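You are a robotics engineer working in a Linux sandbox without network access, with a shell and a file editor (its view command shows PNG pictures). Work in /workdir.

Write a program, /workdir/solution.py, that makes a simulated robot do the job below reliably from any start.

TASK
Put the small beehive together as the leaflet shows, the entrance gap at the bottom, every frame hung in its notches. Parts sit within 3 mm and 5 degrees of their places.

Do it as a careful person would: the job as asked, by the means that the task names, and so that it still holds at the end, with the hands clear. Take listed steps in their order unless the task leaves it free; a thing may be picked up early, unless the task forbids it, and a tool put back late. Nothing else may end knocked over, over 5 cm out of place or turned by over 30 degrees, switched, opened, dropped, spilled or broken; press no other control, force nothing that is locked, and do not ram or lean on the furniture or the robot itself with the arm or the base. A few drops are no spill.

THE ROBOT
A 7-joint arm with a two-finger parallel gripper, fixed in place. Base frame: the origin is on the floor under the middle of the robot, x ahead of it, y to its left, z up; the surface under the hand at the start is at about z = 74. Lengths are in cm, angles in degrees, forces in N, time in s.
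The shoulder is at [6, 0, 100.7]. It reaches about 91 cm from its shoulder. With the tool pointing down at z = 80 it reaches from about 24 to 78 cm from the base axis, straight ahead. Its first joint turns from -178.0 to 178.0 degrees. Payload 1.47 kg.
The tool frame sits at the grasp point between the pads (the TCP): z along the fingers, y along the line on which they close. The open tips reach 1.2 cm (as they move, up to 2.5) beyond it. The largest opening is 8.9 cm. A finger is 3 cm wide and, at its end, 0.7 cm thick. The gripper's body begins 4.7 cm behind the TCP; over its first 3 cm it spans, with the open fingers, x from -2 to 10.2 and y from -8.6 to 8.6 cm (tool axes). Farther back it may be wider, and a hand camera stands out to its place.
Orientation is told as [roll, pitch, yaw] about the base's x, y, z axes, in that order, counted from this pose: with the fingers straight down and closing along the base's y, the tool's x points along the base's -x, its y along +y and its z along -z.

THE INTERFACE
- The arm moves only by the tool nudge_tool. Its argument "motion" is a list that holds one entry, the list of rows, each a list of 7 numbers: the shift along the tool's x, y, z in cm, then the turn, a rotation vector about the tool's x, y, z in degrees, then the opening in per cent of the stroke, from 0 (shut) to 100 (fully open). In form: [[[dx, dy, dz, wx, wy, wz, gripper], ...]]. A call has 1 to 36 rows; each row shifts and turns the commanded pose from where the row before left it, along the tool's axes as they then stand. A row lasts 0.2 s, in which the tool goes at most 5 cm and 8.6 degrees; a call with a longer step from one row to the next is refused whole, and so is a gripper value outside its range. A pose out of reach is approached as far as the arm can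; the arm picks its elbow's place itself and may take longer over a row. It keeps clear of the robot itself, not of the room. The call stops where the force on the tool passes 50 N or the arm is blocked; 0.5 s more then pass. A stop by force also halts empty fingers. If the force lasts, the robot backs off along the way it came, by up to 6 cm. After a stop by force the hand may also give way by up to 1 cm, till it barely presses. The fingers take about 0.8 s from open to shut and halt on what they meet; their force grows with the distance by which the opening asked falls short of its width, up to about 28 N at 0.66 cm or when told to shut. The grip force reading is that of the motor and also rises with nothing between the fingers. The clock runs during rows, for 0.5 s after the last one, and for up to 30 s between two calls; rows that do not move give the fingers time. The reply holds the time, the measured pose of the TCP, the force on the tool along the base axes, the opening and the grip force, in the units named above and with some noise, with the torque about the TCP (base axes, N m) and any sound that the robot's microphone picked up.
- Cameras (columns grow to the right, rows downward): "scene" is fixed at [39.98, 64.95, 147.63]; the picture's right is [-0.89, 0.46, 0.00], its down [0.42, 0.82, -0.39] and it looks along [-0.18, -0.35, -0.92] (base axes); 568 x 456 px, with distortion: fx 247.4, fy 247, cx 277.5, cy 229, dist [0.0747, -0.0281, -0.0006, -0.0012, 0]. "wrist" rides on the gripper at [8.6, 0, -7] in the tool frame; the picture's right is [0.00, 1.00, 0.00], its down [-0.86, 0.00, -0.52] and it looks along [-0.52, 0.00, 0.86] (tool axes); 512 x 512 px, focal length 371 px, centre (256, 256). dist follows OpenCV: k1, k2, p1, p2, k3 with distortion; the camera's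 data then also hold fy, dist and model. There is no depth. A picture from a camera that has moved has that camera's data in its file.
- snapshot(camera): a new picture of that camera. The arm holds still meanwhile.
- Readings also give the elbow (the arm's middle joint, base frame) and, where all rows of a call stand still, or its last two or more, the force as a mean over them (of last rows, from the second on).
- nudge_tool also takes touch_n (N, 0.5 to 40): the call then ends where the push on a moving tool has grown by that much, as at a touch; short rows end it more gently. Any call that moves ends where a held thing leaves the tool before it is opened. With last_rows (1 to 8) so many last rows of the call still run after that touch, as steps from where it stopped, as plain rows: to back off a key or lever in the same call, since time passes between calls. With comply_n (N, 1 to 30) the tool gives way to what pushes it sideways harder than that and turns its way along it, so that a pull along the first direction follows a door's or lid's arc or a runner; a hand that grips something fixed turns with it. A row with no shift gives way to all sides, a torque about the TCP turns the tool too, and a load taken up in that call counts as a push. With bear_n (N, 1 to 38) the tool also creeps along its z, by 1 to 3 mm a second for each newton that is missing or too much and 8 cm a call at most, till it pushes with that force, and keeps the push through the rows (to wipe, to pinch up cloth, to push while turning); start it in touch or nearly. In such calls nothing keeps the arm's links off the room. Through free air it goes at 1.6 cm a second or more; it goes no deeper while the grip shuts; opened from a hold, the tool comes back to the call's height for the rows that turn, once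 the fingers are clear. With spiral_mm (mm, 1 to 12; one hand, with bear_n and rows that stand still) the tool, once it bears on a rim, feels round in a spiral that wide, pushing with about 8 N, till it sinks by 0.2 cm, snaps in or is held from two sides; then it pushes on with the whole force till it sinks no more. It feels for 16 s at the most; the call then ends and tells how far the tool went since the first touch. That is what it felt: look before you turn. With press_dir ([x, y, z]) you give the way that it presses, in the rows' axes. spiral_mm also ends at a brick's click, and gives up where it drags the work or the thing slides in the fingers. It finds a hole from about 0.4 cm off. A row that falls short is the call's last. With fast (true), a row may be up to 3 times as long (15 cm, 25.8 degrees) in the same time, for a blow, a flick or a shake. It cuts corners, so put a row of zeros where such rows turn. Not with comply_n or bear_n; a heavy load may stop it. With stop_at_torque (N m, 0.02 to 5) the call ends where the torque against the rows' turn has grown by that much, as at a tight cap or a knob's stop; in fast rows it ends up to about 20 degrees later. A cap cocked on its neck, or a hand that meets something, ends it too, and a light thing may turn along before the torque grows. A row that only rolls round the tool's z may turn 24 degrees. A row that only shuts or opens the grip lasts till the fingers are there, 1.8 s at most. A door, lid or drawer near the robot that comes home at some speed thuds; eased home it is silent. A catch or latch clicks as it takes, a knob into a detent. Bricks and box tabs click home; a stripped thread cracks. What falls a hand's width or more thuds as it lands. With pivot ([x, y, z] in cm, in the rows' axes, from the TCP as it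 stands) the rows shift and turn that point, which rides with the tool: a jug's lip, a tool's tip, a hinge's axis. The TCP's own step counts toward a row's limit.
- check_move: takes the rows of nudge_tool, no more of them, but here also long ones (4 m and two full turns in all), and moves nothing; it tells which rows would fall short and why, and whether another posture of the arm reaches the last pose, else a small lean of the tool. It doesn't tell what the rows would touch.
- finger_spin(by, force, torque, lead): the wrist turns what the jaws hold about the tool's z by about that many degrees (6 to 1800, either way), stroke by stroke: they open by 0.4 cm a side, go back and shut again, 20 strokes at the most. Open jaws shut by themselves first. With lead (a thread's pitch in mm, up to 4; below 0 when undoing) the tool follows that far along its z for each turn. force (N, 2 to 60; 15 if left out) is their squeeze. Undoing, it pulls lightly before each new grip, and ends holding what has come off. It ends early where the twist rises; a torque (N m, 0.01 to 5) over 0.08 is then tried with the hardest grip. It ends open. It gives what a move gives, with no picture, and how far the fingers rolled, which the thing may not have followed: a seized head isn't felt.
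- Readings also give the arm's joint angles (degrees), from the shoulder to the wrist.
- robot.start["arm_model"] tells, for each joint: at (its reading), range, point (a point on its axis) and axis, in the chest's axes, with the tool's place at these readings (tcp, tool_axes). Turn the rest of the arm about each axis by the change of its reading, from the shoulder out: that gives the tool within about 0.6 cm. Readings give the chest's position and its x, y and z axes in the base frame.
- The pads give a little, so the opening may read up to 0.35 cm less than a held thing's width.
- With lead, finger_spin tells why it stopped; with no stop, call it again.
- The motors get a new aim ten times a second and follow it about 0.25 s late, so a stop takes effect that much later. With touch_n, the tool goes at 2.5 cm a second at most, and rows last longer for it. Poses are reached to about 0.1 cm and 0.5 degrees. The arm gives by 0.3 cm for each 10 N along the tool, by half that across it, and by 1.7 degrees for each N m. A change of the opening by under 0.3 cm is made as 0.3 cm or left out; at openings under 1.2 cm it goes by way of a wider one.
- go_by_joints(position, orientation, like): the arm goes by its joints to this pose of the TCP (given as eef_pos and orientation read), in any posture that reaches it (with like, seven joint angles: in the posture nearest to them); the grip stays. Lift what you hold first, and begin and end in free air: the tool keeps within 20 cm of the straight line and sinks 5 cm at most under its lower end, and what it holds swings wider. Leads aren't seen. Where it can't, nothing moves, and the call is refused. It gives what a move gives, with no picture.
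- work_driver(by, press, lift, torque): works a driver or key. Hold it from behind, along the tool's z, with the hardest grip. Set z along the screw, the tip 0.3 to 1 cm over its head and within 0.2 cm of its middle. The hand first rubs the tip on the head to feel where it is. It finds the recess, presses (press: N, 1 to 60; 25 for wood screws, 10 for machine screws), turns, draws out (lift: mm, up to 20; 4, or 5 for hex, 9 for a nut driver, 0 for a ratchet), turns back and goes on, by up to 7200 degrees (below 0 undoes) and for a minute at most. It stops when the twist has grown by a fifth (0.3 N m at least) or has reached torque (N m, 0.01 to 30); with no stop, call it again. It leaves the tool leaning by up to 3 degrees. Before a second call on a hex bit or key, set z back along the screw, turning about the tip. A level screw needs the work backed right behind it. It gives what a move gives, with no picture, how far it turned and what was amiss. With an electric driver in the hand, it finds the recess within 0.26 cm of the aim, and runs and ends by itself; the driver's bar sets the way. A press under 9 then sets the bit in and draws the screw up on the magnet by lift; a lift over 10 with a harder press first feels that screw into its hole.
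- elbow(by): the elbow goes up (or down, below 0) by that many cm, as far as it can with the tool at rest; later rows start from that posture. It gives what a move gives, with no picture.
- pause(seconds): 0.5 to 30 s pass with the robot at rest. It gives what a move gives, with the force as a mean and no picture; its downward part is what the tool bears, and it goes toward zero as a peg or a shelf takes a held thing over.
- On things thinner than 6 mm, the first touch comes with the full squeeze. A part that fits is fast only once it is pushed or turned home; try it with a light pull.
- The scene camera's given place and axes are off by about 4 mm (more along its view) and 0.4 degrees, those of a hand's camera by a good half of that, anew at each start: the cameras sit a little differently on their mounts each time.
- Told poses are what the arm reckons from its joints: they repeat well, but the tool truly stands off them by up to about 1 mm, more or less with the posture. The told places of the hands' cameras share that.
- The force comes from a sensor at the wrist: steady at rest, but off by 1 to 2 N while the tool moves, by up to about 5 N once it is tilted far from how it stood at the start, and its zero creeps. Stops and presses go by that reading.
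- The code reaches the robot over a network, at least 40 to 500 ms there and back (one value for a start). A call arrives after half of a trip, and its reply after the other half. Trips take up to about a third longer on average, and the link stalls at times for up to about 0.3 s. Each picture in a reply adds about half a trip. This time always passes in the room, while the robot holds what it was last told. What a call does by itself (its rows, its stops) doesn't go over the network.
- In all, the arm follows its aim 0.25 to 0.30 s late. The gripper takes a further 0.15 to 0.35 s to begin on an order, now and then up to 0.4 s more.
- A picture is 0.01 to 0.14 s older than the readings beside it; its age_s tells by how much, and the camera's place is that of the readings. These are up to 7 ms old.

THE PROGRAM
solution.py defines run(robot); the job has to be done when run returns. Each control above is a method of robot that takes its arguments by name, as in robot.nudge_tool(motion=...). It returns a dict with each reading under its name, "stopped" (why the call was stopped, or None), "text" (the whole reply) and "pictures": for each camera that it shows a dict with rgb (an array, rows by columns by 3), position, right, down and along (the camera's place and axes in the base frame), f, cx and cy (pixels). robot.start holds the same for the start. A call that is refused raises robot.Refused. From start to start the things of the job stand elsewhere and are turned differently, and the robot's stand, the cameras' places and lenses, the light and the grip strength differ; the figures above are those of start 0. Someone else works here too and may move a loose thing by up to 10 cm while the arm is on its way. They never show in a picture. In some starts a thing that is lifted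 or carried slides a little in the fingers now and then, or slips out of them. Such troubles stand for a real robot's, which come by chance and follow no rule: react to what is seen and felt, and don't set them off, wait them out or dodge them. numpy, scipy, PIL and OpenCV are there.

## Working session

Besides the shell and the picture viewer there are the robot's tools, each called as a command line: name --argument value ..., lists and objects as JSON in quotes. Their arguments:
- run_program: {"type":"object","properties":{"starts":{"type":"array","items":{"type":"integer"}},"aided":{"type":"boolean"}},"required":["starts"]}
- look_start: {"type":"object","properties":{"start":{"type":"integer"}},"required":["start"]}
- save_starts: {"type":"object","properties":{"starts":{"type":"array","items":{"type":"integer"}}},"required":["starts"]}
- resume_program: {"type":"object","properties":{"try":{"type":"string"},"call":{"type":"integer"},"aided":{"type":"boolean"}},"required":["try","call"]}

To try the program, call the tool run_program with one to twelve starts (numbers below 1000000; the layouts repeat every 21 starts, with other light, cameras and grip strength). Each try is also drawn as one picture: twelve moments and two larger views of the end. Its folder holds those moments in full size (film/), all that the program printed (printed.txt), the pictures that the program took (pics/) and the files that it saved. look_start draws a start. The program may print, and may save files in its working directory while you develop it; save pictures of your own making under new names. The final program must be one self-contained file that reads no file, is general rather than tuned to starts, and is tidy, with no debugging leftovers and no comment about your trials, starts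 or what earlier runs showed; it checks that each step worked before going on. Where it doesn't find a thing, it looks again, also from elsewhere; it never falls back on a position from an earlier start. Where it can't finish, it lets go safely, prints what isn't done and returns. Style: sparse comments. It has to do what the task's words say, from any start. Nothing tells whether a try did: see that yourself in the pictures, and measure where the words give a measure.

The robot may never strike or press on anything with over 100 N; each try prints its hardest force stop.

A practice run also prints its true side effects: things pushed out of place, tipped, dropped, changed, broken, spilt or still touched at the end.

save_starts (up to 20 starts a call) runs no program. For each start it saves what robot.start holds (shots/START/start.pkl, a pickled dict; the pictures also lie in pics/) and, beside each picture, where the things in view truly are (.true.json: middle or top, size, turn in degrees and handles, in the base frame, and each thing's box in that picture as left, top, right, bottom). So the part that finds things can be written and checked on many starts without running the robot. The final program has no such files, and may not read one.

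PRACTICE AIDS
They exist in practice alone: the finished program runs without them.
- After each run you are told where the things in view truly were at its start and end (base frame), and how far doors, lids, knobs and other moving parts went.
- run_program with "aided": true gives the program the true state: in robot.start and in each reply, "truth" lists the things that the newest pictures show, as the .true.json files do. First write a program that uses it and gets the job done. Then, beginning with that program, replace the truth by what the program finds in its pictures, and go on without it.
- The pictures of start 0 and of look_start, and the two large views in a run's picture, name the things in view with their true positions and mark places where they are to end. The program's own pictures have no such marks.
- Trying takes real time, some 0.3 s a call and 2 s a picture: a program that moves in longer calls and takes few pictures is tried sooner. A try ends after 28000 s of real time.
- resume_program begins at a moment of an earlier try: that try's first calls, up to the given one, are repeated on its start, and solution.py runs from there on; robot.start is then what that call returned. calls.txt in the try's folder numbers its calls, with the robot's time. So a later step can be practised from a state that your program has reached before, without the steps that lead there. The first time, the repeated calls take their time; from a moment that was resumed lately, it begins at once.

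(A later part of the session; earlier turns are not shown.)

```bash
cd /workdir && cat src/70_job.py
```

```text
# ---------------------------------------------------------------- the job

@dataclass(frozen=True)
class Step:
    """A part, the parts it is lined up with, its place in the hive, how far it sinks into its fit and in all."""
    kind: str
    supports: tuple
    seat: tuple
    fit: float
    lift: float


SLOTS = (-6, -3, 0, 3, 6)
BASE = Step('floor', (), (0, 0, 0), 0.0, 0.0)
STEPS = [
    Step('entrance block', ('floor',), (0, -6.38, 1.2), 2.8, 4.0),
    Step('brood box', ('floor',), (0, 0, 2.8), 1.2, 4.0),
    *(Step('deep frame', ('brood box',), (x, 0, 4.6), 0.9, 10.5) for x in SLOTS),
    Step('excluder', ('brood box',), (0, 0, 14.0), 0.0, 3.0),
    Step('honey box', ('excluder', 'brood box'), (0, 0, 13.1), 2.0, 4.0),
    *(Step('shallow frame', ('honey box',), (x, 0, 15.7), 0.9, 7.0) for x in SLOTS),
    Step('crown board', ('honey box',), (0, 0, 21.6), 0.0, 3.0),
    Step('bung', ('crown board',), (0, 0, 21.6), 0.4, 3.0),
    Step('roof', ('crown board', 'honey box'), (0, 0, 20.7), 2.0, 4.5),
]
LARGE = ['leaflet', 'floor', 'brood box', 'honey box', 'roof', 'crown board', 'excluder']
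SMALL = [step.kind for step in STEPS if step.kind not in LARGE]
FRAMES = ('deep frame', 'shallow frame')
SLIM = (*FRAMES, 'entrance block')
TRAYS = ('excluder', 'crown board')
LIDS = (*TRAYS, 'roof')
SKIRTED = ('brood box', 'honey box', 'roof')
WORKSPACE = ((-5, -80), (100, 85))
RING = (45, 135, 225, 315)
SEATED = (1, 1, 0.05, 0.1, 0.1, 5)
JUST_GRIPPED = (0.15, 0.1, 0.03, 0.3, 0.1, 0.5)
AS_GRIPPED = (0.05, 0.03, 0.02, 0.5, 0.08, 0.1)
SLID = (0.08, 0.03, 0.3, 1.0, 2.0, 0.2)
NUDGES = ((0, 0), (0, 0), (0, 0.15), (0, -0.15), (0.15, 0), (-0.15, 0))


def moves_about(centre, *ranges):
    """All moves that combine these shifts and turns along the axes of the pose centre."""
    twists = np.array(list(itertools.product(*ranges)), float)
    return centre @ poses_of(twists[:, :3], turn(twists[:, 3:])) @ inv(centre)


def span(most, step):
    return np.arange(-round(most / step), round(most / step) + 1) * step


def best_of(expected, *rivals):
    rival = max(rivals, key=lambda found: found.merit)
    return rival if rival.merit > expected.merit + 0.2 else expected


def top_of(thing):
    return apply(thing.T, UP * thing.shape.high[2])


class Builder:
    def __init__(self, robot):
        self.arm, self.things, self.sweeps = Arm(robot), [], 0
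        self.table = self.held = self.grip = self.bar = self.taken_at = self.lost = None

    def others(self, *things):
        return [other for other in self.things if other not in things]

    def the(self, kind):
        return next(thing for thing in self.things if thing.kind == kind)

    def goal(self, step, yaw=0):
        floor = self.the('floor').T
        poses = [thing.T for thing in self.things if thing.placed and thing.kind in step.supports] or [floor]
        heading = yaw_of(floor)
        heading += np.mean([wrap(yaw_of(T) - heading, 180) for T in poses])
        return flat(*np.mean(poses, 0)[:2, 3], TABLE, heading) @ flat(*step.seat, yaw)

    def goals(self, step):
        return {yaw: self.goal(step, yaw) for yaw in (range(0, 360, 30) if step.kind == 'bung' else (0, 180))}

    def loose(self, kind):
        return [thing for thing in self.things if thing.kind == kind and not thing.placed]

    def on_hive(self, thing):
        return not thing.placed and thing.kind in LARGE[1:] + SMALL and overlap(thing, self.the('floor')) > 0.02

    def steps_left(self):
        return [step for step in STEPS if all(thing.placed != step for thing in self.things)]

    def step_for(self, thing):
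        """The open step whose place the thing is nearest to."""
        steps = (step for step in self.steps_left() if step.kind == thing.kind)
        return min(steps, key=lambda step: norm((thing.T - self.goal(step))[:2, 3]))

    def off_goal(self, thing, step):
        """The yaw of the goal that the thing is nearest to, and the twist by which it stands off that."""
        misses = {yaw: twist_of(inv(goal) @ thing.T) for yaw, goal in self.goals(step).items()}
        return min(misses.items(), key=lambda pair: abs(pair[1][5]))

    def sits_right(self, thing, step):
        miss = self.off_goal(thing, step)[1]
        shift, angle = (0.18, 0.8) if thing.kind in TRAYS else (0.6, 2.5) if thing.kind in SKIRTED else (0.28, 1.5)
        if thing.kind == 'bung':
            return norm(miss[:2]) < shift and abs(miss[2]) < 0.25 and tilt_of(thing.T) < 5
        return norm(miss[:2]) < shift and abs(miss[2]) < 0.25 and tilt_of(thing.T) < 1.5 and abs(miss[5]) < angle

    def scene_at(self, step):
        """The things that will stand about when this step comes, apart from those of its kind."""
        earlier = STEPS[:STEPS.index(step)]
        gone = [other.kind for other in (*earlier, step)]
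        return ([thing for thing in self.things if thing.kind not in gone]
                + [Thing(other.kind, self.goal(other), other) for other in earlier])

    # moving

    def room(self, T):
        others, opening = self.others(self.held), round(max(self.arm.width, self.arm.opening), 1)
        points = hand_points(opening)[0][::3]
        if self.held:
            points = np.vstack([points, apply(inv(self.grip), thing_points(self.held.kind))])
        return min(body_room(T, opening, others), distance(apply(T, points), others))

    def travel(self, T):
        arm = self.arm
        start = to_polar(arm.aim)
        start[3] = 180 - arm.joints[6] + wrap(start[3] - 180 + arm.joints[6])
        up, across, down = route(start, to_polar(T), self.room)
        if arm.follow(up + across) and self.room(arm.aim) > 3:
            arm.straighten()
        if arm.stopped or not arm.follow(down):
            raise Trouble(f'the way was cut short ({arm.stopped})')

    def hover(self, T, height):
        self.travel(from_polar(within_reach(to_polar(T), T[2, 3] + height)))

    # looking

    def view(self):
        view = self.arm.view()
        if self.held:
            if not self.holds():
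                raise Trouble(f'the {self.held.kind} slipped out')
            self.measure_grip(view)
        return view

    def views_of(self, point, distance, spins=RING):
        """Views of the point from about that far, with the hand turned by these spins."""
        self.arm.opening, views = STROKE, []
        for spin in spins if to_polar(self.arm.aim)[3] < 180 else spins[::-1]:
            poses = (pointing(point, distance + more, spin, lean) @ pose((0.45 * (distance + more) - 5.5, 0, 0))
                     for more in (0, 5, 10) for lean in (0, 15, 30, 45))
            T = next((T for T in poses if spare_reach(T) > 0.5 and spare_spin(T) > 0 and self.room(T) > 3), None)
            if T is not None:
                self.travel(T)
                views.append(self.view())
        return views

    def sweep_table(self, shift=0):
        arm, views = self.arm, []
        arm.opening = STROKE
        arm.move(from_polar(within_reach(to_polar(arm.aim), max(arm.aim[2, 3], 114))))
        angles = np.arange(-66, 103, 14) + shift
        for number, angle in enumerate(angles if azimuth(arm.aim[:3, 3]) < 18 else angles[::-1]):
            distance, lean = ((61, 40), (48, 30))[(number + bool(shift)) % 2]
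            self.travel(from_polar([angle, distance, 120, 180, 0, lean]))
            views.append(self.view())
        return views

    def survey(self):
        views = self.sweep_table()
        self.things = detect(views, WORKSPACE, LARGE, [])
        self.calibrate(views)
        self.take_note(detect(views, WORKSPACE, self.missing(), self.things))
        if self.missing():
            self.take_note(detect(views + self.sweep_table(7), WORKSPACE, self.missing(), self.things))
        if 'floor' in self.missing():
            raise Trouble('the floor was not found')
        self.the('floor').placed = BASE
        self.table = cv2.convexHull(np.vstack([footprint(thing) for thing in self.others(*self.loose('leaflet'))]))[:, 0]
        self.calibrate(views + self.views_of(self.the('floor').T[:3, 3], 20))

    def missing(self):
        kinds = LARGE + SMALL
        for thing in self.others():
            if thing.kind in kinds:
                kinds.remove(thing.kind)
        return kinds

    def take_note(self, things):
        self.things += things
        for thing in things:
            if 'frame' in thing.kind and thing.T[2, 3] > TABLE + 0.3:
                self.things.append(Thing('rack', flat(*thing.T[:2, 3], TABLE, yaw_of(thing.T))))

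    def calibrate(self, views):
        parts = [thing for thing in self.things if thing.kind not in ('leaflet', 'rack')]
        error, poses = mount_error(views, bodies(parts))
        self.arm.mount = self.arm.mount @ error
        for thing, T in zip(parts, poses):
            thing.T = T
        LOG('mount', twist_of(self.arm.mount).round(3).tolist())

    def measure(self, thing, views):
        """Updates the thing's place and yaw; False if the views don't show it about there, None if it is hidden."""
        others, level = bodies(self.others(thing)), pose(rot=thing.T[:3, :3].T)
        found = fit(views, thing.shape, thing.T, others, SEATED, level)
        if found.count < 25:
            LOG('measure', thing.kind, 'hidden', found.count)
            return None
        if not found.sound:
            moves = moves_about(thing.T @ level, span(1.2, 0.12), span(1.2, 0.12), [0], [0], [0], span(8, 1))
            start = max((sweep(view, thing.shape, thing.T, others, moves) for view in views[-2:]),
                        key=lambda T: fit(views, thing.shape, T, others, SEATED, level).merit)
            found = best_of(found, fit(views, thing.shape, start, others, SEATED, level))
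        colour = colour_match(views, thing.shape, found.T, others)
        LOG('measure', thing.kind, 'sup %.2f weak %.2f n %d col %.2f' % (found.support, found.weakest, found.count, colour), twist_of(inv(thing.T) @ found.T).round(2).tolist(), found.T[:3, 3].round(2).tolist())
        if found.plausible and found.support > 0.52 and found.support + colour > 1.05:
            thing.T = found.T
            return True
        return False if found.count > 60 else None

    def measure_hive(self, support, views):
        """Updates the pose of this part of the hive, and of all that is joined to it."""
        before = support.T
        seen = self.measure(support, views)
        after, support.T = support.T, before
        move = twist_of(inv(before) @ after)
        if seen is False or (support.kind in TRAYS and (norm(move[:2]) > 0.25 or abs(move[5]) > 1)):
            raise Trouble(f'the {support.kind} is not where it was')
        self.move_hive(before, after)

    def move_hive(self, before, after):
        move = levelled(after, before[2, 3]) @ inv(levelled(before, before[2, 3]))
        for thing in self.things:
            if thing.placed:
                thing.T = move @ thing.T

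    def find_hive(self):
        """Looks at the hive from all round and updates where it stands; returns the views."""
        stack = sorted((thing for thing in self.things if thing.placed and thing.kind in LARGE), key=lambda thing: thing.T[2, 3])
        top, box = stack[-1], [thing for thing in stack if thing.kind not in TRAYS][-1]
        views = self.look_round(top_of(top), 22)
        try:
            self.measure_hive(box, views)
        except Trouble:
            rests = {top.kind: [(LEVEL, top.T[2, 3] - TABLE, *RESTS[top.kind][0][2:])]}
            found = detect(views, (top.T[:2, 3] - 14, top.T[:2, 3] + 14), [top.kind], [], rests)
            if not found:
                raise
            half_turns = round(yaw_of(inv(top.T) @ found[0].T) / 180) if top.kind != 'floor' else 0
            self.move_hive(top.T, found[0].T @ flat(yaw=180 * half_turns))
            self.measure_hive(box, views)
        return views

    def inspect(self):
        """Takes stock of the hive: what sits right counts as placed, what has shifted as loose again."""
        views = self.find_hive()
        for thing in filter(self.on_hive, self.others()):
            step = self.step_for(thing)
            if step.kind == self.steps_left()[0].kind and self.sits_right(thing, step):
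                LOG('inspect accepts', thing.kind, self.off_goal(thing, step)[1].round(2).tolist())
                thing.T, thing.placed = levelled(thing.T, TABLE + step.seat[2]), step
            elif step.kind != self.steps_left()[0].kind or step.kind in SKIRTED:
                if not self.move_aside(thing, step):
                    raise Trouble(f'the {thing.kind} can not be lifted off the hive')
                return self.inspect()
        for thing in self.others():
            if thing.placed and thing.kind in (*TRAYS, 'bung'):
                covered = any(other.placed and other.kind in SKIRTED and top_of(other)[2] > top_of(thing)[2] for other in self.things)
                seen = None if covered else self.measure(thing, views)
                if seen is False or (seen and not self.sits_right(thing, thing.placed)):
                    LOG('inspect rejects', thing.kind, self.off_goal(thing, thing.placed)[1].round(2).tolist())
                    thing.placed = None

    def fit_held(self, view, spread, *ranges):
        """Fits the held thing, from the best of these shifts and turns about the middle of the pads."""
        shape, others, T = self.held.shape, bodies(self.others(self.held)), view.tool @ inv(self.grip)
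        lean = np.degrees(np.arctan2(-view.tool[2, 0], -view.tool[2, 2]))
        pads = pose((0, 0, tip_reach(self.bar.thickness) - self.bar.depth / 2), turn([0, lean, 0]))
        start = sweep(view, shape, T, others, moves_about(view.tool @ pads, *ranges)) if ranges else T
        found = fit([view], shape, start, others, spread, self.grip @ pads)
        LOG('   fit_held', spread, bool(ranges), found.count, '%.2f/%.2f' % (found.support, found.weakest), twist_of(inv(view.tool @ pads) @ found.T @ self.grip @ pads).round(2).tolist())
        return found

    def measure_grip(self, view):
        """Updates how the held thing sits in the fingers, which let it slide and pivot between their pads."""
        found = first = self.fit_held(view, AS_GRIPPED)
        if not found.sound:
            slides = (span(0.12, 0.04), [0], 0.45 + span(0.7, 0.05), [0], span(8, 0.4), [0])
            found = best_of(found, self.fit_held(view, SLID), self.fit_held(view, SLID, *slides))
        LOG('grip', self.held.kind, found.count, '%.2f/%.2f' % (found.support, found.weakest), twist_of(inv(view.tool @ pose((0, 0, 1.9))) @ found.T @ self.grip @ pose((0, 0, 1.9))).round(2).tolist(), '' if found is first else 'SLID')
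        if found.support > 0.3:
            self.grip = inv(found.T) @ view.tool
        self.held.T = view.tool @ inv(self.grip)

    def confirm_grip(self, plain):
        """Checks a new grip. A slim thing lies midway between the pads, which shows how the camera sits on the hand."""
        view, thing = self.arm.view(), self.held
        found = self.fit_held(view, JUST_GRIPPED, span(0.24, 0.04), span(0.18, 0.02), [0], [0], [0], span(0.5, 0.25))
< truncated lines 301-356 >
....28) * 0.7)) @ pose(-point)
            arm.follow([pose(0.6 * miss) @ arm.aim @ spun] * 2)
        if min(tried)[0] < tried[-1][0] - 0.2:
            arm.follow([min(tried)[2]] * 2)
        LOG('   settle', [float(round(t[0], 1)) for t in tried], (apply(T, point) - apply(arm.tool, point)).round(2).tolist(), twist_of(inv(arm.tool) @ T)[3:].round(1).tolist())

    def approach(self, thing, choose):
        """Hovers over the thing for the grip that choose() gives; returns that, and what else was chosen."""
        for _ in range(4):
            _, grip, choice = choose()
            if grip is None:
                raise Trouble(f'there is no room to take the {thing.kind}')
            LOG('plan', thing.kind, round(_, 1), grip.bar.depth, grip.bar.thickness, twist_of(grip.tool @ pose(rot=DOWN)).round(1).tolist(), to_polar(thing.T @ grip.tool).round().tolist())
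            planned, self.arm.opening = thing.T, grip.opening
            self.hover(thing.T @ grip.tool, 11)
            seen = self.measure(thing, [self.view()])
            if seen is False or (seen is None and grip.firm):
                break
            move = twist_of(inv(planned) @ thing.T)
            if norm(move[:3]) < 0.8 and norm(move[3:]) < 3:
                return grip, choice
        self.lost = thing
        raise Trouble(f'the {thing.kind} is not where it was')

    def reach_down(self, thing, grip):
        arm, T, way = self.arm, thing.T @ grip.tool, way_out(thing, grip)
        self.lost = thing
        if not arm.move(lifted(pose(way) @ T, 1), touch_n=8):
            raise Trouble(f'something is in the way to the {thing.kind}')
        self.settle(pose(way) @ T, np.zeros(3))
        arm.move(pose(way * (T[2, 3] - arm.tool[2, 3]) / way[2]) @ arm.aim, step=0.2, touch_n=4)
        LOG('   down', round(arm.tool[2, 3] - T[2, 3], 2), arm.stopped)
        if arm.tool[2, 3] > T[2, 3] + 0.25:
            raise Trouble(f'the fingers did not get down beside the {thing.kind}')

    def take(self, thing, goals, lift, spare=False):
        """Picks the thing up with a grip that suits one of the goals (a dict); returns that goal's key."""
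        arm = self.arm
        grip, choice = self.approach(thing, lambda: choose_grip(thing, goals, lift, self.things, spare))
        self.reach_down(thing, grip)
        arm.fingers(0)
        if not -0.5 < arm.width - grip.bar.thickness < 0.3:
            arm.fingers(grip.opening)
            raise Trouble(f'the fingers missed the {thing.kind}')
        self.held, self.bar, self.taken_at = thing, grip.bar, (arm.aim, thing.T)
        self.grip = grip.tool @ step_of(twist_of(inv(thing.T @ grip.tool) @ arm.tool) * [1, 0, 1, 0, 1, 0])
        self.confirm_grip(plain=tilt_of(thing.T) < 1 and not spare)
        if not arm.rise(lift, step=1.0) or not self.holds():
            raise Trouble(f'the {thing.kind} did not come up')
        return choice

    def release(self):
        arm, thing = self.arm, self.held
        if thing.kind in TRAYS:
            arm.rise(0.15)
        thing.T, self.held = arm.tool @ inv(self.grip), None
        arm.fingers(self.bar.thickness + self.bar.parting)
        arm.move(pose(way_out(thing, Grip(self.bar, self.grip, 0.0))) @ arm.aim, step=0.6)

    def line_up(self, step, views):
        if step.kind not in LIDS:
            self.measure_hive(self.the(step.supports[0]), views)

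    def bring(self, step, yaw):
        """Carries the held thing to just over its fit; returns a view of the hive from on the way."""
        arm = self.arm
        self.hover(self.goal(step, yaw) @ self.grip, step.lift + 2.5)
        view = self.view()
        self.line_up(step, [view])
        arm.move(lifted(self.goal(step, yaw), step.lift) @ self.grip, step=1.5, angle=4)
        if not arm.move(lifted(self.goal(step, yaw), step.fit + 0.7) @ self.grip, step=0.5, touch_n=5):
            raise Trouble(f'the {self.held.kind} caught on its way down')
        return view

    def lower(self, goal):
        """Lowers the held thing till it bears; tells how far it then is over its place."""
        arm, thing = self.arm, self.held
        arm.rise(goal[2, 3] - 0.9 - (arm.tool @ inv(self.grip))[2, 3], step=0.12, touch_n=9)
        self.view()
        miss = twist_of(inv(goal) @ thing.T)
        LOG('touch', miss.round(2).tolist(), arm.force.tolist(), arm.torque.tolist())
        return miss[2] if norm(miss[3:5]) < 2.5 else max(miss[2], 1.1)

    def seat(self, step, yaw, views):
        arm, thing = self.arm, self.held
        mating = UP * (thing.shape.high[2] - 0.7 if thing.kind in FRAMES else 0)
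        home = self.bar.drop + (-0.05 if thing.kind == 'bung' else 0.05)
        for attempt, nudge in enumerate(NUDGES):
            self.line_up(step, views + [self.view()])
            goal, views, hanging = self.goal(step, yaw), [], self.grip
            self.settle(lifted(goal @ flat(*nudge), step.fit + 0.5) @ self.grip, apply(inv(self.grip), mating))
            height = self.lower(goal)
            if thing.kind in SKIRTED and height > 0.7 and attempt > 1:
                arm.feel_round()
                height = self.lower(goal)
            if thing.kind not in FRAMES + TRAYS and home < height < max(step.fit - 0.3, 0.35):
                height = self.lower(goal)
            if height < home:
                return self.release()
            arm.rise(goal[2, 3] + step.fit + 0.7 - thing.T[2, 3], step=0.4)
            self.grip = hanging
        raise Trouble(f'the {thing.kind} does not go down')

    def tap(self, z):
        """Presses down with shut fingers and tells how far over z they met something."""
        arm = self.arm
        arm.fingers(0)
        tips = hand_points(0)[0]
        arm.rise(z - 0.7 - apply(arm.aim, tips)[:, 2].min(), step=0.15, touch_n=6)
        height = apply(arm.tool, tips)[:, 2].min() - z
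        arm.rise(2, step=1.0)
        LOG('tap', round(height, 2), '' if abs(height) < 0.22 else 'BAD')
        return height

    def check(self, step, thing, yaw):
        """Makes sure that the thing is at its place: small ones by touch, the rest by sight."""
        arm, thing.T = self.arm, self.goal(step, yaw)
        if thing.kind == 'bung':
            arm.move(pointing(top_of(thing), 4.5, to_polar(arm.aim)[3]))
        if thing.kind in (*FRAMES, 'bung'):
            height = self.tap(top_of(thing)[2])
            good, thing.T = abs(height) < 0.22, lifted(thing.T, max(height, 0))
        else:
            self.back_off(9)
            views = [self.view()]
            if step.kind in SMALL:
                self.line_up(step, views)
            thing.T = self.goal(step, yaw)
            good = self.measure(thing, views) and self.sits_right(thing, step)
            LOG('check', thing.kind, self.off_goal(thing, step)[1].round(2).tolist(), 'ok' if good else 'BAD')
        if not good:
            raise Trouble(f'the {thing.kind} is not at its place')
        thing.T, thing.placed, self.lost = levelled(thing.T, TABLE + step.seat[2]), step, None

    def back_off(self, height):
        self.arm.opening = max(self.arm.opening, 4.0)
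        self.arm.move(from_polar(within_reach(to_polar(self.arm.aim), self.arm.aim[2, 3] + height)))

    def put_down(self, tool, T):
        """Sets the held thing down at T, with the tool at this pose."""
        arm, thing = self.arm, self.held
        if norm(arm.aim[:3, 3] - tool[:3, 3]) > 0.5:
            self.hover(tool, CLEARANCE)
            self.view()
            tool = T @ self.grip
            if arm.move(lifted(tool, 1.5), step=0.5, touch_n=5):
                self.settle(lifted(tool, 1), np.zeros(3))
                arm.rise(-1.4, step=0.15, touch_n=4)
            if not self.holds():
                raise Trouble(f'the {thing.kind} slipped out')
        self.release()
        thing.T, self.lost = T, None

    def move_aside(self, thing, step):
        """Moves the thing to a spot where it can be gripped better for this step; False if there is none."""
        later, goals = self.scene_at(step), self.goals(step)
        spots = better_spots(thing, self.table, self.others(thing), later,
                             lambda spot: choose_grip(spot, goals, step.lift, later, most=3.0)[1])
        LOG('aside', thing.kind, len(spots), [T[2, :3].round(1).tolist() for T in spots.values()][:1])
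        if not spots:
            return False
        spot = spots[self.take(thing, spots, CLEARANCE, spare=tilt_of(thing.T) > 10)]
        self.put_down(spot @ self.grip, spot)
        return True

    def shove(self, thing):
        """Slides a thing that the fingers can't get round into the open, with their tips on top of it."""
        arm, middle = self.arm, apply(thing.T, thing.shape.middle)
        places = middle[:2] + np.dstack(np.meshgrid(span(9, 0.5), span(9, 0.5))).reshape(-1, 2)
        tops = np.column_stack([places, from_above(places, bodies([thing]))[0]])
        top, shift = tops[(norm(places - middle[:2]) - 3 * tops[:, 2]).argmin()], choose_shove(thing, self.table, self.things)
        tools = [pointing(top, tip_reach(0), spin, lean) for lean in (0, 20) for spin in range(30, 360, 30)]
        cost, tool = min(((sum(awkwardness(lifted(at, 0.5), 0, 3, self.things) for at in (T, pose(shift) @ T)), T)
                          for T in tools), key=first)
        if cost == np.inf:
            raise Trouble(f'there is no room to take the {thing.kind}')
        arm.opening, self.lost = 0, thing
        self.hover(tool, 6)
        arm.move(lifted(tool, 1))
        arm.rise(-1.6, step=0.15, touch_n=4)
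        arm.slide(shift)
        arm.rise(3, step=1.0)
        thing.T = pose(0.8 * shift) @ thing.T

    def drag_nearer(self, thing):
        """Pulls the thing by its handle; False if that would not bring it nearer."""
        arm, centre = self.arm, thing.T[:3, 3]
        _, hook, pull = choose_hook(thing, self.things)
        if hook is None or radius(centre + pull) > radius(centre) - 3:
            return False
        hook, pull = self.approach(thing, lambda: choose_hook(thing, self.things))
        self.reach_down(thing, hook)
        start = arm.tool[:3, 3]
        arm.move(pose(pull) @ arm.aim, step=0.5, touch_n=20)
        way = arm.tool[:3, 3] - start
        arm.move(pose(3 * UP - pull / norm(pull)) @ arm.aim, step=1.0)
        thing.T = pose(way * [0.8, 0.8, 0]) @ thing.T
        LOG('drag', way.round(2).tolist())
        self.search(thing)
        return True

    def fetch(self, thing, step):
        """Brings a thing that can't be gripped firmly where it lies to a better spot."""
        for _ in range(6):
            grip = choose_grip(thing, self.goals(step), step.lift, self.things)[1]
            if grip and grip.firm:
                break
            if not (thing.kind == 'roof' and self.drag_nearer(thing)) and not self.move_aside(thing, step):
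                if grip:
                    break
                self.shove(thing)
                raise Trouble(f'there was no room to take the {thing.kind}')
            thing = self.pick(step)
        return thing

    def make_room(self, step):
        """Moves aside what the hand couldn't get at well once the box of this step is on."""
        for later in {other.kind: other for other in STEPS[-2:STEPS.index(step):-1]}.values():
            scene, goals = self.scene_at(later), self.goals(later)
            for thing in self.loose(later.kind):
                now = choose_grip(thing, goals, later.lift, [other for other in scene if not other.placed])[0]
                if choose_grip(thing, goals, later.lift, scene)[0] > now + 5:
                    self.move_aside(thing, later)

    def recover(self):
        """Gets the hand empty and clear again."""
        arm = self.arm
        arm.rest()
        if self.holds():
            self.put_down(*self.taken_at)
        elif self.held:
            LOG('DROPPED', self.held.kind, arm.tool[:3, 3].round(1))
            self.held.T = arm.tool @ inv(self.grip)
            self.held.T, self.held = fallen(self.held, self.others(self.held)), None
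        arm.rise(4, step=1.0)

    def pick(self, step):
        """The thing to use for this step: one that lies on the hive already, or else the handiest."""
        if not self.loose(step.kind):
            self.sweeps += 1
            self.find_missing(self.sweep_table(5 * self.sweeps % 14), WORKSPACE, step.kind)
            for thing in self.loose(step.kind):
                self.search(thing)
        if not self.loose(step.kind):
            raise Trouble(f'no {step.kind} was found')
        return min(self.loose(step.kind), key=lambda thing: (
            not self.on_hive(thing), choose_grip(thing, self.goals(step), step.lift, self.things)[0]))

    def fit_in(self, step):
        LOG('=====', step.kind, step.seat)
        if step.kind.endswith('box'):
            self.make_room(step)
        thing = self.pick(step)
        step = self.step_for(thing) if self.on_hive(thing) else step
        yaw, miss = self.off_goal(thing, step)
        if norm(miss[:2]) < 1.5 and norm(miss[3:]) < 16 and miss[2] < step.fit + 0.7:
            self.take(thing, {yaw: self.goal(step, yaw)}, step.fit + 0.9 - miss[2])
            self.seat(step, yaw, [])
        else:
            thing = self.fetch(thing, step)
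            yaw = self.take(thing, self.goals(step), step.lift)
            self.seat(step, yaw, [self.bring(step, yaw)])
        self.check(step, thing, yaw)
        for coming in self.steps_left()[:1]:
            if coming.kind in LIDS:
                self.back_off(10)
                self.measure_hive(self.the(coming.supports[0]), [self.view()])

    def build(self):
        troubles, troubled, hive_in_doubt = collections.Counter(), False, False
        while steps := self.steps_left():
            try:
                if troubled:
                    self.recover()
                    troubled = False
                elif self.table is None:
                    self.survey()
                elif self.lost:
                    self.search(self.lost)
                elif hive_in_doubt:
                    self.inspect()
                    hive_in_doubt = False
                else:
                    self.fit_in(steps[0])
            except Trouble as trouble:
                LOG('TROUBLE', trouble)
                troubles[steps[0]] += 1
                if troubles[steps[0]] > 8:
                    raise
                troubled = True
                hive_in_doubt |= self.table is not None and norm((self.arm.tool - self.the('floor').T)[:2, 3]) < 22

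    def let_go(self):
        """Puts back what the hand holds, or else lowers it where it is, and leaves."""
        arm = self.arm
        with contextlib.suppress(Trouble):
            self.recover()
        if self.holds():
            arm.rise(TABLE - (arm.tool @ inv(self.grip))[2, 3], step=0.4, touch_n=5)
            self.release()
        self.back_off(10)
```

```bash
cd /workdir && sed -n 296,360p src/70_job.py; cat src/90_run.py; cat dev/slip.py dev/rec.py
```

```text
    def confirm_grip(self, plain):
        """Checks a new grip. A slim thing lies midway between the pads, which shows how the camera sits on the hand."""
        view, thing = self.arm.view(), self.held
        found = self.fit_held(view, JUST_GRIPPED, span(0.24, 0.04), span(0.18, 0.02), [0], [0], [0], span(0.5, 0.25))
        LOG('confirm', thing.kind, found.count, '%.2f/%.2f' % (found.support, found.weakest), twist_of(inv(view.tool) @ found.T @ self.grip).round(2).tolist())
        if found.count < 25:
            return
        if not found.plausible:
            if plain:
                raise Trouble(f'the {thing.kind} is not in the fingers as planned')
            return
        offset = np.eye(4)
        if found.sound and plain and thing.kind in SLIM:
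            offset = step_of(twist_of(inv(view.tool) @ found.T @ self.grip) * [0, 0.7, 0, 0, 0, 0.7])
            eye = inv(view.tool) @ view.camera
            self.arm.mount = self.arm.mount @ inv(eye) @ inv(offset) @ eye
        self.grip = inv(found.T) @ view.tool @ offset

    def look_round(self, point, distance):
        """Views from all round, brought into agreement by the large parts that they show."""
        views = self.views_of(point, distance)
        if not views:
            raise Trouble('there is no room to look')
        mount_error(views, bodies(thing for thing in self.others(self.lost) if thing.kind in LARGE[1:]))
        return views

    def search(self, thing):
        """Finds a loose thing again that may have moved or fallen; it is forgotten if it is not near by."""
        self.lost, middle = thing, apply(thing.T, thing.shape.middle)
        views = self.look_round(middle, 26)
        T = polish(views, thing.kind, [thing.T], self.others(thing), least=0.75)
        if T is None:
            near = (other for other in self.loose(thing.kind) if norm((other.T - thing.T)[:2, 3]) < 8)
            self.things = self.others(*near)
            self.find_missing(views, (middle[:2] - 20, middle[:2] + 20), thing.kind)
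        else:
            thing.T = T
        self.lost = None

    def find_missing(self, views, area, kind):
        self.take_note(detect(views, area, self.missing(), self.things, least=0.7))
        if kind in self.missing() and (T := find_stray(views, area, kind, self.things)) is not None:
            self.things.append(Thing(kind, T))

    # handling

    def holds(self):
        return self.held is not None and self.arm.width > self.bar.thickness - 0.5

    def settle(self, T, point):
        """Steers the measured tool onto T, going by this point of the tool's frame."""
        arm, tried = self.arm, []
        arm.follow(split(arm.aim, T, 2, 4) + [T])
        for number in range(4):
            twist = twist_of(inv(arm.tool) @ T)[3:]
            miss = apply(T, point) - apply(arm.tool, point)
            tried.append((max(norm(miss[:2]) / 0.075, norm(twist) / 0.5), number, arm.aim))
            if tried[-1][0] < 1 or number == 3:
                break
            spun = pose(point) @ pose(rot=turn(twist * (np.abs(twist) > 0.28) * 0.7)) @ pose(-point)
            arm.follow([pose(0.6 * miss) @ arm.aim @ spun] * 2)
        if min(tried)[0] < tried[-1][0] - 0.2:
            arm.follow([min(tried)[2]] * 2)
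        LOG('   settle', [float(round(t[0], 1)) for t in tried], (apply(T, point) - apply(arm.tool, point)).round(2).tolist(), twist_of(inv(arm.tool) @ T)[3:].round(1).tolist())


def run(robot):
    builder = Builder(robot)
    try:
        builder.build()
    except Trouble as trouble:
        with contextlib.suppress(Trouble):
            builder.let_go()
        print(f'Stopped: {trouble}. Not put in place:', ', '.join(step.kind for step in builder.steps_left()))
    else:
        print('The hive is put together.')

# practice only: lets go of chosen things in mid-carry, or lays them down in a chosen way

_send = Arm.send
def _slip_send(self, steps, **options):
    n = getattr(self, 'slip_in', None)
    if n is None or options or len(steps) <= n:
        if n is not None and not options: self.slip_in -= len(steps)
        return _send(self, steps, **options)
    self.slip_in = None
    if n: _send(self, steps[:n])
    keep, self.opening = self.opening, self.width + 2.5
    _send(self, [steps[n]] + [np.zeros(6)] * 4)
    self.opening = keep
    _send(self, [np.zeros(6)] * 6)
    self.stopped = 'practice slip'
    LOG('PRACTICE SLIP')
Arm.send = _slip_send
_bring = Builder.bring
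_count = collections.Counter()
def _slip_bring(self, step, yaw):
    _count[step.kind] += 1
    part = SLIPS.get((step.kind, _count[step.kind]))
    if part is not None:
        start = to_polar(self.arm.aim)
        start[3] = 180 - self.arm.joints[6] + wrap(start[3] - 180 + self.arm.joints[6])
        T = self.goal(step, yaw) @ self.grip
        legs = route(start, within_reach(to_polar(T), T[2, 3] + step.lift + 2.5), self.room)
        self.arm.slip_in = int(len(legs[0]) + part * len(legs[1]))
    return _bring(self, step, yaw)
Builder.bring = _slip_bring

import pickle as _pk, time as _tm
_log = open('log.txt', 'w')
def LOG(*a): print(*a, file=_log, flush=True)
class _Rec:
    def __init__(s, r): s._r = r; s.start = r.start; s.Refused = r.Refused; s.n = 0; s.last = r.start; s.calls = 0
    def __getattr__(s, name):
        def f(**k):
            s.calls += 1
            try: rep = getattr(s._r, name)(**k)
            except s.Refused as e:
                LOG('   #%d REFUSED' % s.calls, name, e); raise
            if name == 'snapshot':
                d = dict(rep); d['arm'] = {a: b for a, b in s.last.items() if a not in ('pictures', 'truth')}
                _pk.dump(d, open('V%03d.pkl' % s.n, 'wb')); LOG('   #%d view V%03d' % (s.calls, s.n)); s.n += 1
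            elif 'eef_pos' in rep:
                s.last = rep
                extra = [l for l in rep['text'].split('\n') if l.split(':')[0] not in ('time','eef_pos','orientation','ft_force','torque','width','grasp_force','joint angles','elbow','chest position','chest axes',"joints allow a turn about the tool's z of")]
                if name != 'pause' or extra: LOG('   #%d' % s.calls, name[:5], len(k['motion'][0]) if 'motion' in k else '', rep['time'], rep['eef_pos'], rep['orientation'], 'F', rep['ft_force'], rep['torque'], 'w', rep['width'], rep['grasp_force'], 'j', [round(j) for j in rep['joint angles']], extra or '')
            return rep
        return f
_run = run
def run(robot):
    t = _tm.process_time()
    try: _run(_Rec(robot))
    except Exception:
        import traceback; LOG(traceback.format_exc()); print(traceback.format_exc()[-600:])
    finally: LOG('cpu', round(_tm.process_time() - t))
_fits = []
def _wrap(name):
    f = getattr(Builder, name)
    def g(self, *a, **k):
        thing = self.held if name == 'measure_grip' else a[0]
        v = a[0] if name == 'measure_grip' else a[1][-1]
        before = v.tool @ inv(self.grip) if name == 'measure_grip' else thing.T
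        r = f(self, *a, **k)
        _fits.append(dict(n=v.n, what=name, kind=thing.kind, before=before, after=thing.T, mount=self.arm.mount, grip=self.grip, bar=self.bar and (self.bar.thickness, self.bar.depth), others=[(t.kind, t.T) for t in self.others(thing)]))
        _pk.dump(_fits, open('fits.pkl', 'wb'))
        return r
    setattr(Builder, name, g)
_wrap('measure'); _wrap('measure_grip')
_view = Arm.view
def _v(self):
    v = _view(self); v.n = self.robot.n - 1
    return v
Arm.view = _v
```

```bash
cd /workdir && cat src/60_plan.py
```

```text
# ---------------------------------------------------------------- room for the hand, and grips

def skin(boxes, spacing):
    """Points all over the faces of these boxes."""
    points = []
    for box in boxes:
        axes = [np.linspace(a, b, int((b - a) / spacing) + 2) for a, b in zip(box[0:6:2], box[1:6:2])]
        grid = np.stack(np.meshgrid(*axes, indexing='ij'), -1)
        inner = np.zeros(grid.shape[:3], bool)
        inner[1:-1, 1:-1, 1:-1] = True
        points.append(grid[~inner])
    return np.vstack(points)


@functools.cache
def hand_points(opening):
    """Points on the finger ends, and on the rest of the hand."""
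    wide = opening / 2 + 4.2
    body = [(-2, 2, -wide, wide, -7.7, -4.7), (-3.8, 3.8, -6, 6, -20, -7.7), (2, 10.4, -1.8, 1.8, -12, -5.5),
            (-7, -3.8, -2, 2, -16, -9), (-5, 5, -5, 5, -32, -20)]
    return skin(finger_boxes(opening)[:4], 0.5), skin(body + finger_boxes(opening)[4:], 1.5)


def distance(points, things, most=5.0, table=True):
    """The least distance from the points to the things, below 0 where they sink in."""
    least = most
    for thing in things:
        shape, p = thing.shape, apply(inv(thing.T), points)
        p = p[((p > shape.low - least) & (p < shape.high + least)).all(1), None]
        if len(p):
            gap = np.maximum(shape.lo - p, p - shape.hi)
            least = min(least, (norm(np.maximum(gap, 0)) + np.minimum(gap.max(2), 0)).min())
    return min(least, points[:, 2].min() - TABLE) if table else least


def forearm_points(T):
    w = wrist_centre(T)
    ahead = turn(UP * azimuth(w + SHOULDER))
    elbow = UPPER_ARM * ahead @ turn([0, plain_posture(T)[1] + 10.2, 0]) @ UP
    return SHOULDER + np.linspace(w, elbow, 12)


def body_room(T, opening, things):
    return min(distance(apply(T, hand_points(opening)[1]), things), distance(forearm_points(T), things, 12) - 7)


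@dataclass
class Bar:
    """A part of a thing to pinch, and how the fingers may take it.

    The pose top is the middle of the rim over which they come: x along it, y across. They come open by gap and go
    open by parting; they may let go with the thing still drop over its seat.
    """
    top: np.ndarray
    thickness: float
    depth: float
    gap: float
    shifts: tuple = (0,)
    leans: tuple = (0,)
    cost: float = 0.0
    drop: float = 0.25
    parting: float = 0.7


def top_bar(top):
    return [Bar(flat(0, 0, top, 90), 1.6, 1.35, 0.45, (0, 1.5, 3), (0, 10, 20), drop=1.0),
            Bar(flat(0, 0, top, 90), 1.6, 0.55, 0.7, (0, 1.5, 3), (0, 10, 20), cost=8.0)]


def walls(top, long_side, thickness, depth, leans, cost=0.0):
    return ([Bar(flat(0, y, top), thickness, depth, 1.8, (0, 2.5, 5), leans, cost) for y in (-long_side, long_side)]
            + [Bar(flat(x, 0, top, 90), 1.2, depth, 1.8, (0, 2, 4), leans, cost + 1) for x in (-8.6, 8.6)])


def all_round(across, *bounds):
    """The bars at all four rims of the mirrored boxes with these bounds, pinched across this axis."""
    for box in mirrored(*bounds, NONE):
        low, high, y = np.array(box[0:6:2]), np.array(box[1:6:2]), np.eye(3)[across]
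        for z, depth in itertools.product((side * np.roll(y, k) for k in (1, 2) for side in (-1, 1)), (0.7, 1.05, 2)):
            top = pose((low + high + z * (high - low)) / 2, np.column_stack([np.cross(y, z), y, z]))
            end = max(abs(top[:3, 0] @ (high - low)) / 2 - 1.2, 0)
            yield Bar(top, y @ (high - low), depth, 2.0, (0, end / 2, end), ANY_LEAN, 8 + 4 / depth, 0, 1.6)


def frame_rims(top):
    return [*all_round(0, -0.8, 0.8, -6.75, 6.75, top - 0.7, top), *all_round(0, -0.5, 0.5, -5.7, 5.7, 0, top - 0.7),
            *all_round(2, -0.8, 0.8, 6.1, 6.75, top - 0.7, top)]


CLEARANCE = 4.5
ANY_LEAN = (0, 15, 30, 45, 60)
BARS = {
    'entrance block': [Bar(flat(z=2.7), 1.2, 2.0, 1.6, (0, 2, 4), (0, 15, 30))],
    'brood box': walls(11.2, 6.8, 1.4, 3.4, (0, 15)),
    'honey box': walls(8.5, 6.8, 1.4, 3.4, (0, 15)),
    'deep frame': top_bar(9.2),
    'shallow frame': top_bar(5.7),
    'excluder': walls(1.1, 6.9, 1.2, 0.78, (0,)),
    'crown board': walls(1.1, 6.9, 1.2, 0.68, (0,)),
    'bung': [Bar(flat(z=2, yaw=yaw), 3.3, 1.3, 1.4, leans=(0, 15, 30, 40)) for yaw in range(0, 180, 30)],
    'roof': [Bar(flat(z=6), 1.6, 1.6, 1.8, (0, 1.5, 3), (0, 15, 30, 45))],
}
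# Further bars, only for setting a fallen thing up again.
SPARE_BARS = {
    'entrance block': [*all_round(1, -7.9, 7.9, -0.6, 0.6, 0, 2.7), *all_round(2, 1.8, 7.9, -0.6, 0.6, 0, 2.7)],
    'brood box': walls(11.2, 6.8, 1.4, 4.0, (30, 45, 60), 8),
    'honey box': walls(8.5, 6.8, 1.4, 4.0, (30, 45, 60), 8),
    'deep frame': frame_rims(9.2),
    'shallow frame': frame_rims(5.7),
    'bung': [Bar(flat(yaw=yaw) @ top, 3.3, 1.35, 1.4, (0, 0.8), ANY_LEAN, 8, 0)
             for yaw in range(0, 180, 30) for top in (flat(z=2), pose(0.4 * UP, DOWN))],
}
# The ways up in which a thing can stand; the hand turns it from each of these groups to the one before.
X_UP, Y_UP = [(1, 0, 0), (-1, 0, 0)], [(0, 1, 0), (0, -1, 0)]
STANCES = {
    'entrance block': [[UP], X_UP, [*Y_UP, -UP]],
    'brood box': [[UP], X_UP + Y_UP],
    'honey box': [[UP], X_UP + Y_UP],
    'deep frame': [[UP], Y_UP, X_UP],
    'shallow frame': [[UP], Y_UP, X_UP],
    'bung': [[UP], [turn(UP * yaw)[:, 0] for yaw in range(0, 360, 30)], [-UP]],
}


@dataclass
class Grip:
    """The tool's pose in the thing's frame, and the opening with which it comes."""
    bar: Bar
    tool: np.ndarray
    opening: float
    cost: float = 0.0

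    @property
    def firm(self):
        return tilt_of(self.tool @ pose(rot=DOWN)) < 25 and self.bar.cost < 5


def signed(values):
    return sorted({sign * value for value in values for sign in (-1, 1)})


def grips_on(bar):
    for flip, shift, lean in itertools.product((0, 180), signed(bar.shifts), signed(bar.leans)):
        corner = 1.5 * np.sin(np.radians(lean))
        tips = bar.top @ flat(yaw=flip) @ pose((shift - corner, 0, abs(corner) - bar.depth), turn([0, lean, 0]) @ DOWN)
        cost = bar.cost + 1.5 * abs(shift) + abs(lean) / 8
        yield Grip(bar, tips @ pose((0, 0, -tip_reach(bar.thickness))), bar.thickness + bar.gap, cost)


@functools.cache
def grips(kind, spare=False):
    result = [grip for bar in BARS[kind] for grip in grips_on(bar)]
    for bar in SPARE_BARS.get(kind, []) if spare else []:
        hand = skin([*finger_boxes(bar.thickness + 0.1), (-2, 10.4, 0, 0, -9, -4.2)], 0.6)
        result += [grip for grip in grips_on(bar)
                   if distance(apply(grip.tool, hand), [Thing(kind, np.eye(4))], 0.1, table=False) > 0]
    return result


@functools.cache
def thing_points(kind):
    shape = SHAPES[kind]
    return skin([np.column_stack([shape.low, shape.high]).ravel()], 1.5)


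def steep(T):
    return T[2, 2] < -0.44 and abs(T[2, 1]) < 0.77


def awkwardness(T, opening, lift, things):
    """What it costs to have the tool at T and straight above it; infinite where that can't be done."""
    if not steep(T) or (spin := spare_spin(T)) < 0 or (reach := min(spare_reach(T), spare_reach(lifted(T, lift)))) < 0:
        return np.inf
    if (tips := distance(apply(T, hand_points(opening)[0]), things)) < 0.03 or (body := body_room(T, opening, things)) < 0.4:
        return np.inf
    return (2 * ramp(reach, 2.5, 0) + 2 * ramp(spin, 25, 0) + ramp(spin, 160, 0)
            + ramp(tips, 0.4, 0) + 8 * ramp(body, 2.5, 0.4) + 6 * abs(T[2, 1]) + 3 * ramp(-T[2, 2], 0.7, 0.5))


def ways_to_take(thing, lift, others, spare=False, most=np.inf):
    """The grips with which the thing can be taken where it lies, with their costs, the cheapest first."""
    rated = [(grip.cost + awkwardness(thing.T @ grip.tool, grip.opening, lift, others), grip)
             for grip in grips(thing.kind, spare) if grip.cost < most]
    return sorted((way for way in rated if way[0] < most), key=first)


def best_move(ways, goals, lift, others, most=np.inf):
    """The cost of the best of these ways with the best of the goals (a dict), its grip and that goal's key."""
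    best = (most, None, None)
    for (cost, grip), (key, goal) in itertools.product(ways, goals.items()):
        if cost < best[0]:
            parting = lifted(goal @ grip.tool, grip.bar.drop)
            cost += awkwardness(parting, grip.bar.thickness + grip.bar.parting, lift, others)
            best = min(best, (cost, grip, key), key=first)
    return best


def choose_grip(thing, goals, lift, things, spare=False, most=np.inf):
    others = [other for other in things if other is not thing]
    return best_move(ways_to_take(thing, lift, others, spare, most), goals, lift, others, most)


def way_out(thing, grip):
    """The shift, square to the line on which the fingers close, that takes them off the thing."""
    tool = thing.T @ grip.tool
    way, tips = UP - tool[2, 1] * tool[:3, 1], apply(tool, hand_points(0)[0])
    shift = way / norm(way) * (grip.bar.depth + 0.6)
    while distance(tips + shift, [thing], table=False) < 0.3:
        shift += 0.3 * way
    return shift


def choose_hook(thing, things):
    """The cost of the best way to drag the thing nearer by its handle, the shut fingers behind that, and the pull."""
    bar, others = BARS[thing.kind][0], [other for other in things if other is not thing]
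    handle = max((thing.T @ bar.top @ flat(yaw=yaw) for yaw in (0, 180)), key=lambda T: radius(apply(T, (0, 1, 0))))
    near_end = min((-1, 1), key=lambda x: radius(apply(handle, (x, 0, 0))))
    gaps = [distance(apply(thing.T, thing_points(thing.kind)) - length * handle[:3, 1], others, table=False)
            for length in range(12)]
    length = len(list(itertools.takewhile(lambda gap: gap > min(2, gaps[0] - 0.3), gaps))) - 1
    best = (np.inf, None, None)
    for shift, lean in itertools.product((1.5, 2.5, 3.2), (15, 30, 45, 55)):
        tool = pointing(handle[:3, 3], 0, 180, lean)
        tips = apply(inv(handle) @ tool, hand_points(0)[0])
        tips[:, 2] -= (sink := tips[:, 2].min() + bar.depth - 0.15)
        x, y, _ = min(tips[tips[:, 2] < 0.1], key=lambda point: point[1])
        tool[:3, 3] = apply(handle, (near_end * shift - x, bar.thickness / 2 + 0.7 - y, -sink))
        pull = -length * handle[:3, 1]
        cost = shift + lean / 15 + sum(awkwardness(T, 0, 3, others) for T in (tool, pose(pull) @ tool))
        if length > 1 and cost < best[0]:
            best = (cost, Grip(bar, inv(thing.T) @ tool, 0.0, cost), pull)
    return best


def choose_shove(thing, table, things):
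    """The shift within the table's outline that leaves a hemmed-in thing the most room."""
    others, points = [other for other in things if other is not thing], apply(thing.T, thing.shape.points[::2])
    middle, rated = apply(thing.T, thing.shape.middle), []
    for way, length in itertools.product((turn(UP * angle)[:, 0] for angle in range(0, 360, 20)), (3, 6)):
        gaps = [distance(points + k * way + 0.2 * UP, others, 10, table=False) for k in range(length + 1)]
        outside = min(cv2.pointPolygonTest(table, (middle + length * way)[:2], True), 0)
        nearer = radius(middle) - radius(middle + way)
        rated.append((gaps[-1] + 0.3 * nearer + 10 * (min(gaps) - gaps[0]) + 2 * outside, length * way))
    return max(rated, key=first)[1]


def free_spots(thing, rests, table, things):
    """The thing in these rests within the table's outline and clear of the things, the nearest places first."""
    points, middle = thing_points(thing.kind)[::3], apply(thing.T, thing.shape.middle)[:2]
    places = itertools.product(*(np.arange(low, high, 3.0) for low, high in zip(table.min(0), table.max(0))))
    places = [place for place in places if cv2.pointPolygonTest(table, place, True) > 4]
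    yaws = (0, 30, -30, 90) if tilt_of(thing.T) < 30 else range(0, 360, 45)
    for place in sorted(places, key=lambda place: norm(place - middle)):
        for yaw, rest in itertools.product(yaws, rests):
            spot = Thing(thing.kind, flat(*place, TABLE, yaw_of(thing.T) + yaw) @ rest)
            if (all(overlap(spot, other) == 0 for other in things)
                    and distance(apply(spot.T, points), things, table=False) > 2.5):
                yield spot


def better_spots(thing, table, others, later, handy):
    """Poses to which one move takes the thing: upright and handy, or else one turn nearer to upright."""
    shape, fallen_over = thing.shape, tilt_of(thing.T) > 30
    stances = [[resting(shape, up) for up in ups] for ups in STANCES.get(thing.kind, [[UP]])]
    ways = ways_to_take(thing, CLEARANCE, others, tilt_of(thing.T) > 10)

    def leads_on(spot, number):
        if number == 0:
            return handy(spot)
        place = apply(spot.T, shape.middle)[:2]
        goals = [flat(*place, TABLE, yaw) @ rest for yaw in range(0, 360, 90) for rest in stances[number - 1]]
        return choose_grip(spot, dict(enumerate(goals)), CLEARANCE, others, True, 28)[1]

    for number, rests in enumerate(stances if fallen_over else stances[:1]):
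        rests = [rest for rest in rests if any(steep(rest @ grip.tool) for _, grip in ways)]
        spots = itertools.islice(free_spots(thing, rests, table, others + later), 400)
        spots = (spot.T for spot in spots if best_move(ways, {0: spot.T}, CLEARANCE, others)[1] and leads_on(spot, number))
        if spots := dict(enumerate(itertools.islice(spots, 10))):
            return spots
    return {}


def fallen(thing, things):
    """Where the thing comes to rest if it falls straight down."""
    T = levelled(thing.T, max(thing.T[2, 3], TABLE))
    while distance(apply(lifted(T, -0.1), thing.shape.points), things) > -0.06:
        T = lifted(T, -0.1)
    return T


def within_reach(q, z):
    """The polar pose q at height z, drawn in as far as the arm needs."""
    q = np.r_[q[:2], z, q[3:]]
    while spare_reach(from_polar(q)) < 0.3 and q[1] > 40:
        q[1] -= 0.5
    return q


def route(start, end, room):
    """The lowest way up, round and down between two polar poses that leaves room, else the roomiest."""
    ends = [(from_polar(q)[:3, 3], room(from_polar(q))) for q in (start, end)]
    best = (-np.inf, None)
    for z in np.arange(max(start[2], end[2]), 128, 3.0).tolist() or [max(start[2], end[2])]:
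        stops = [start, within_reach(start, z), within_reach(end, z), end]
        legs = [arc(a, b) for a, b in zip(stops, stops[1:])]
        way = [T for leg in legs for T in leg]
        checked = [T for a, b in zip(way, way[1:]) for T in split(a, b, 2.5, 8)]
        slack = min(room(T) - min(4, *(gap - 0.3 + 0.3 * norm(T[:3, 3] - p) for p, gap in ends)) for T in checked)
        best = max(best, (slack, legs), key=lambda option: option[0])
        if slack >= 0:
            break
    return best[1]
```

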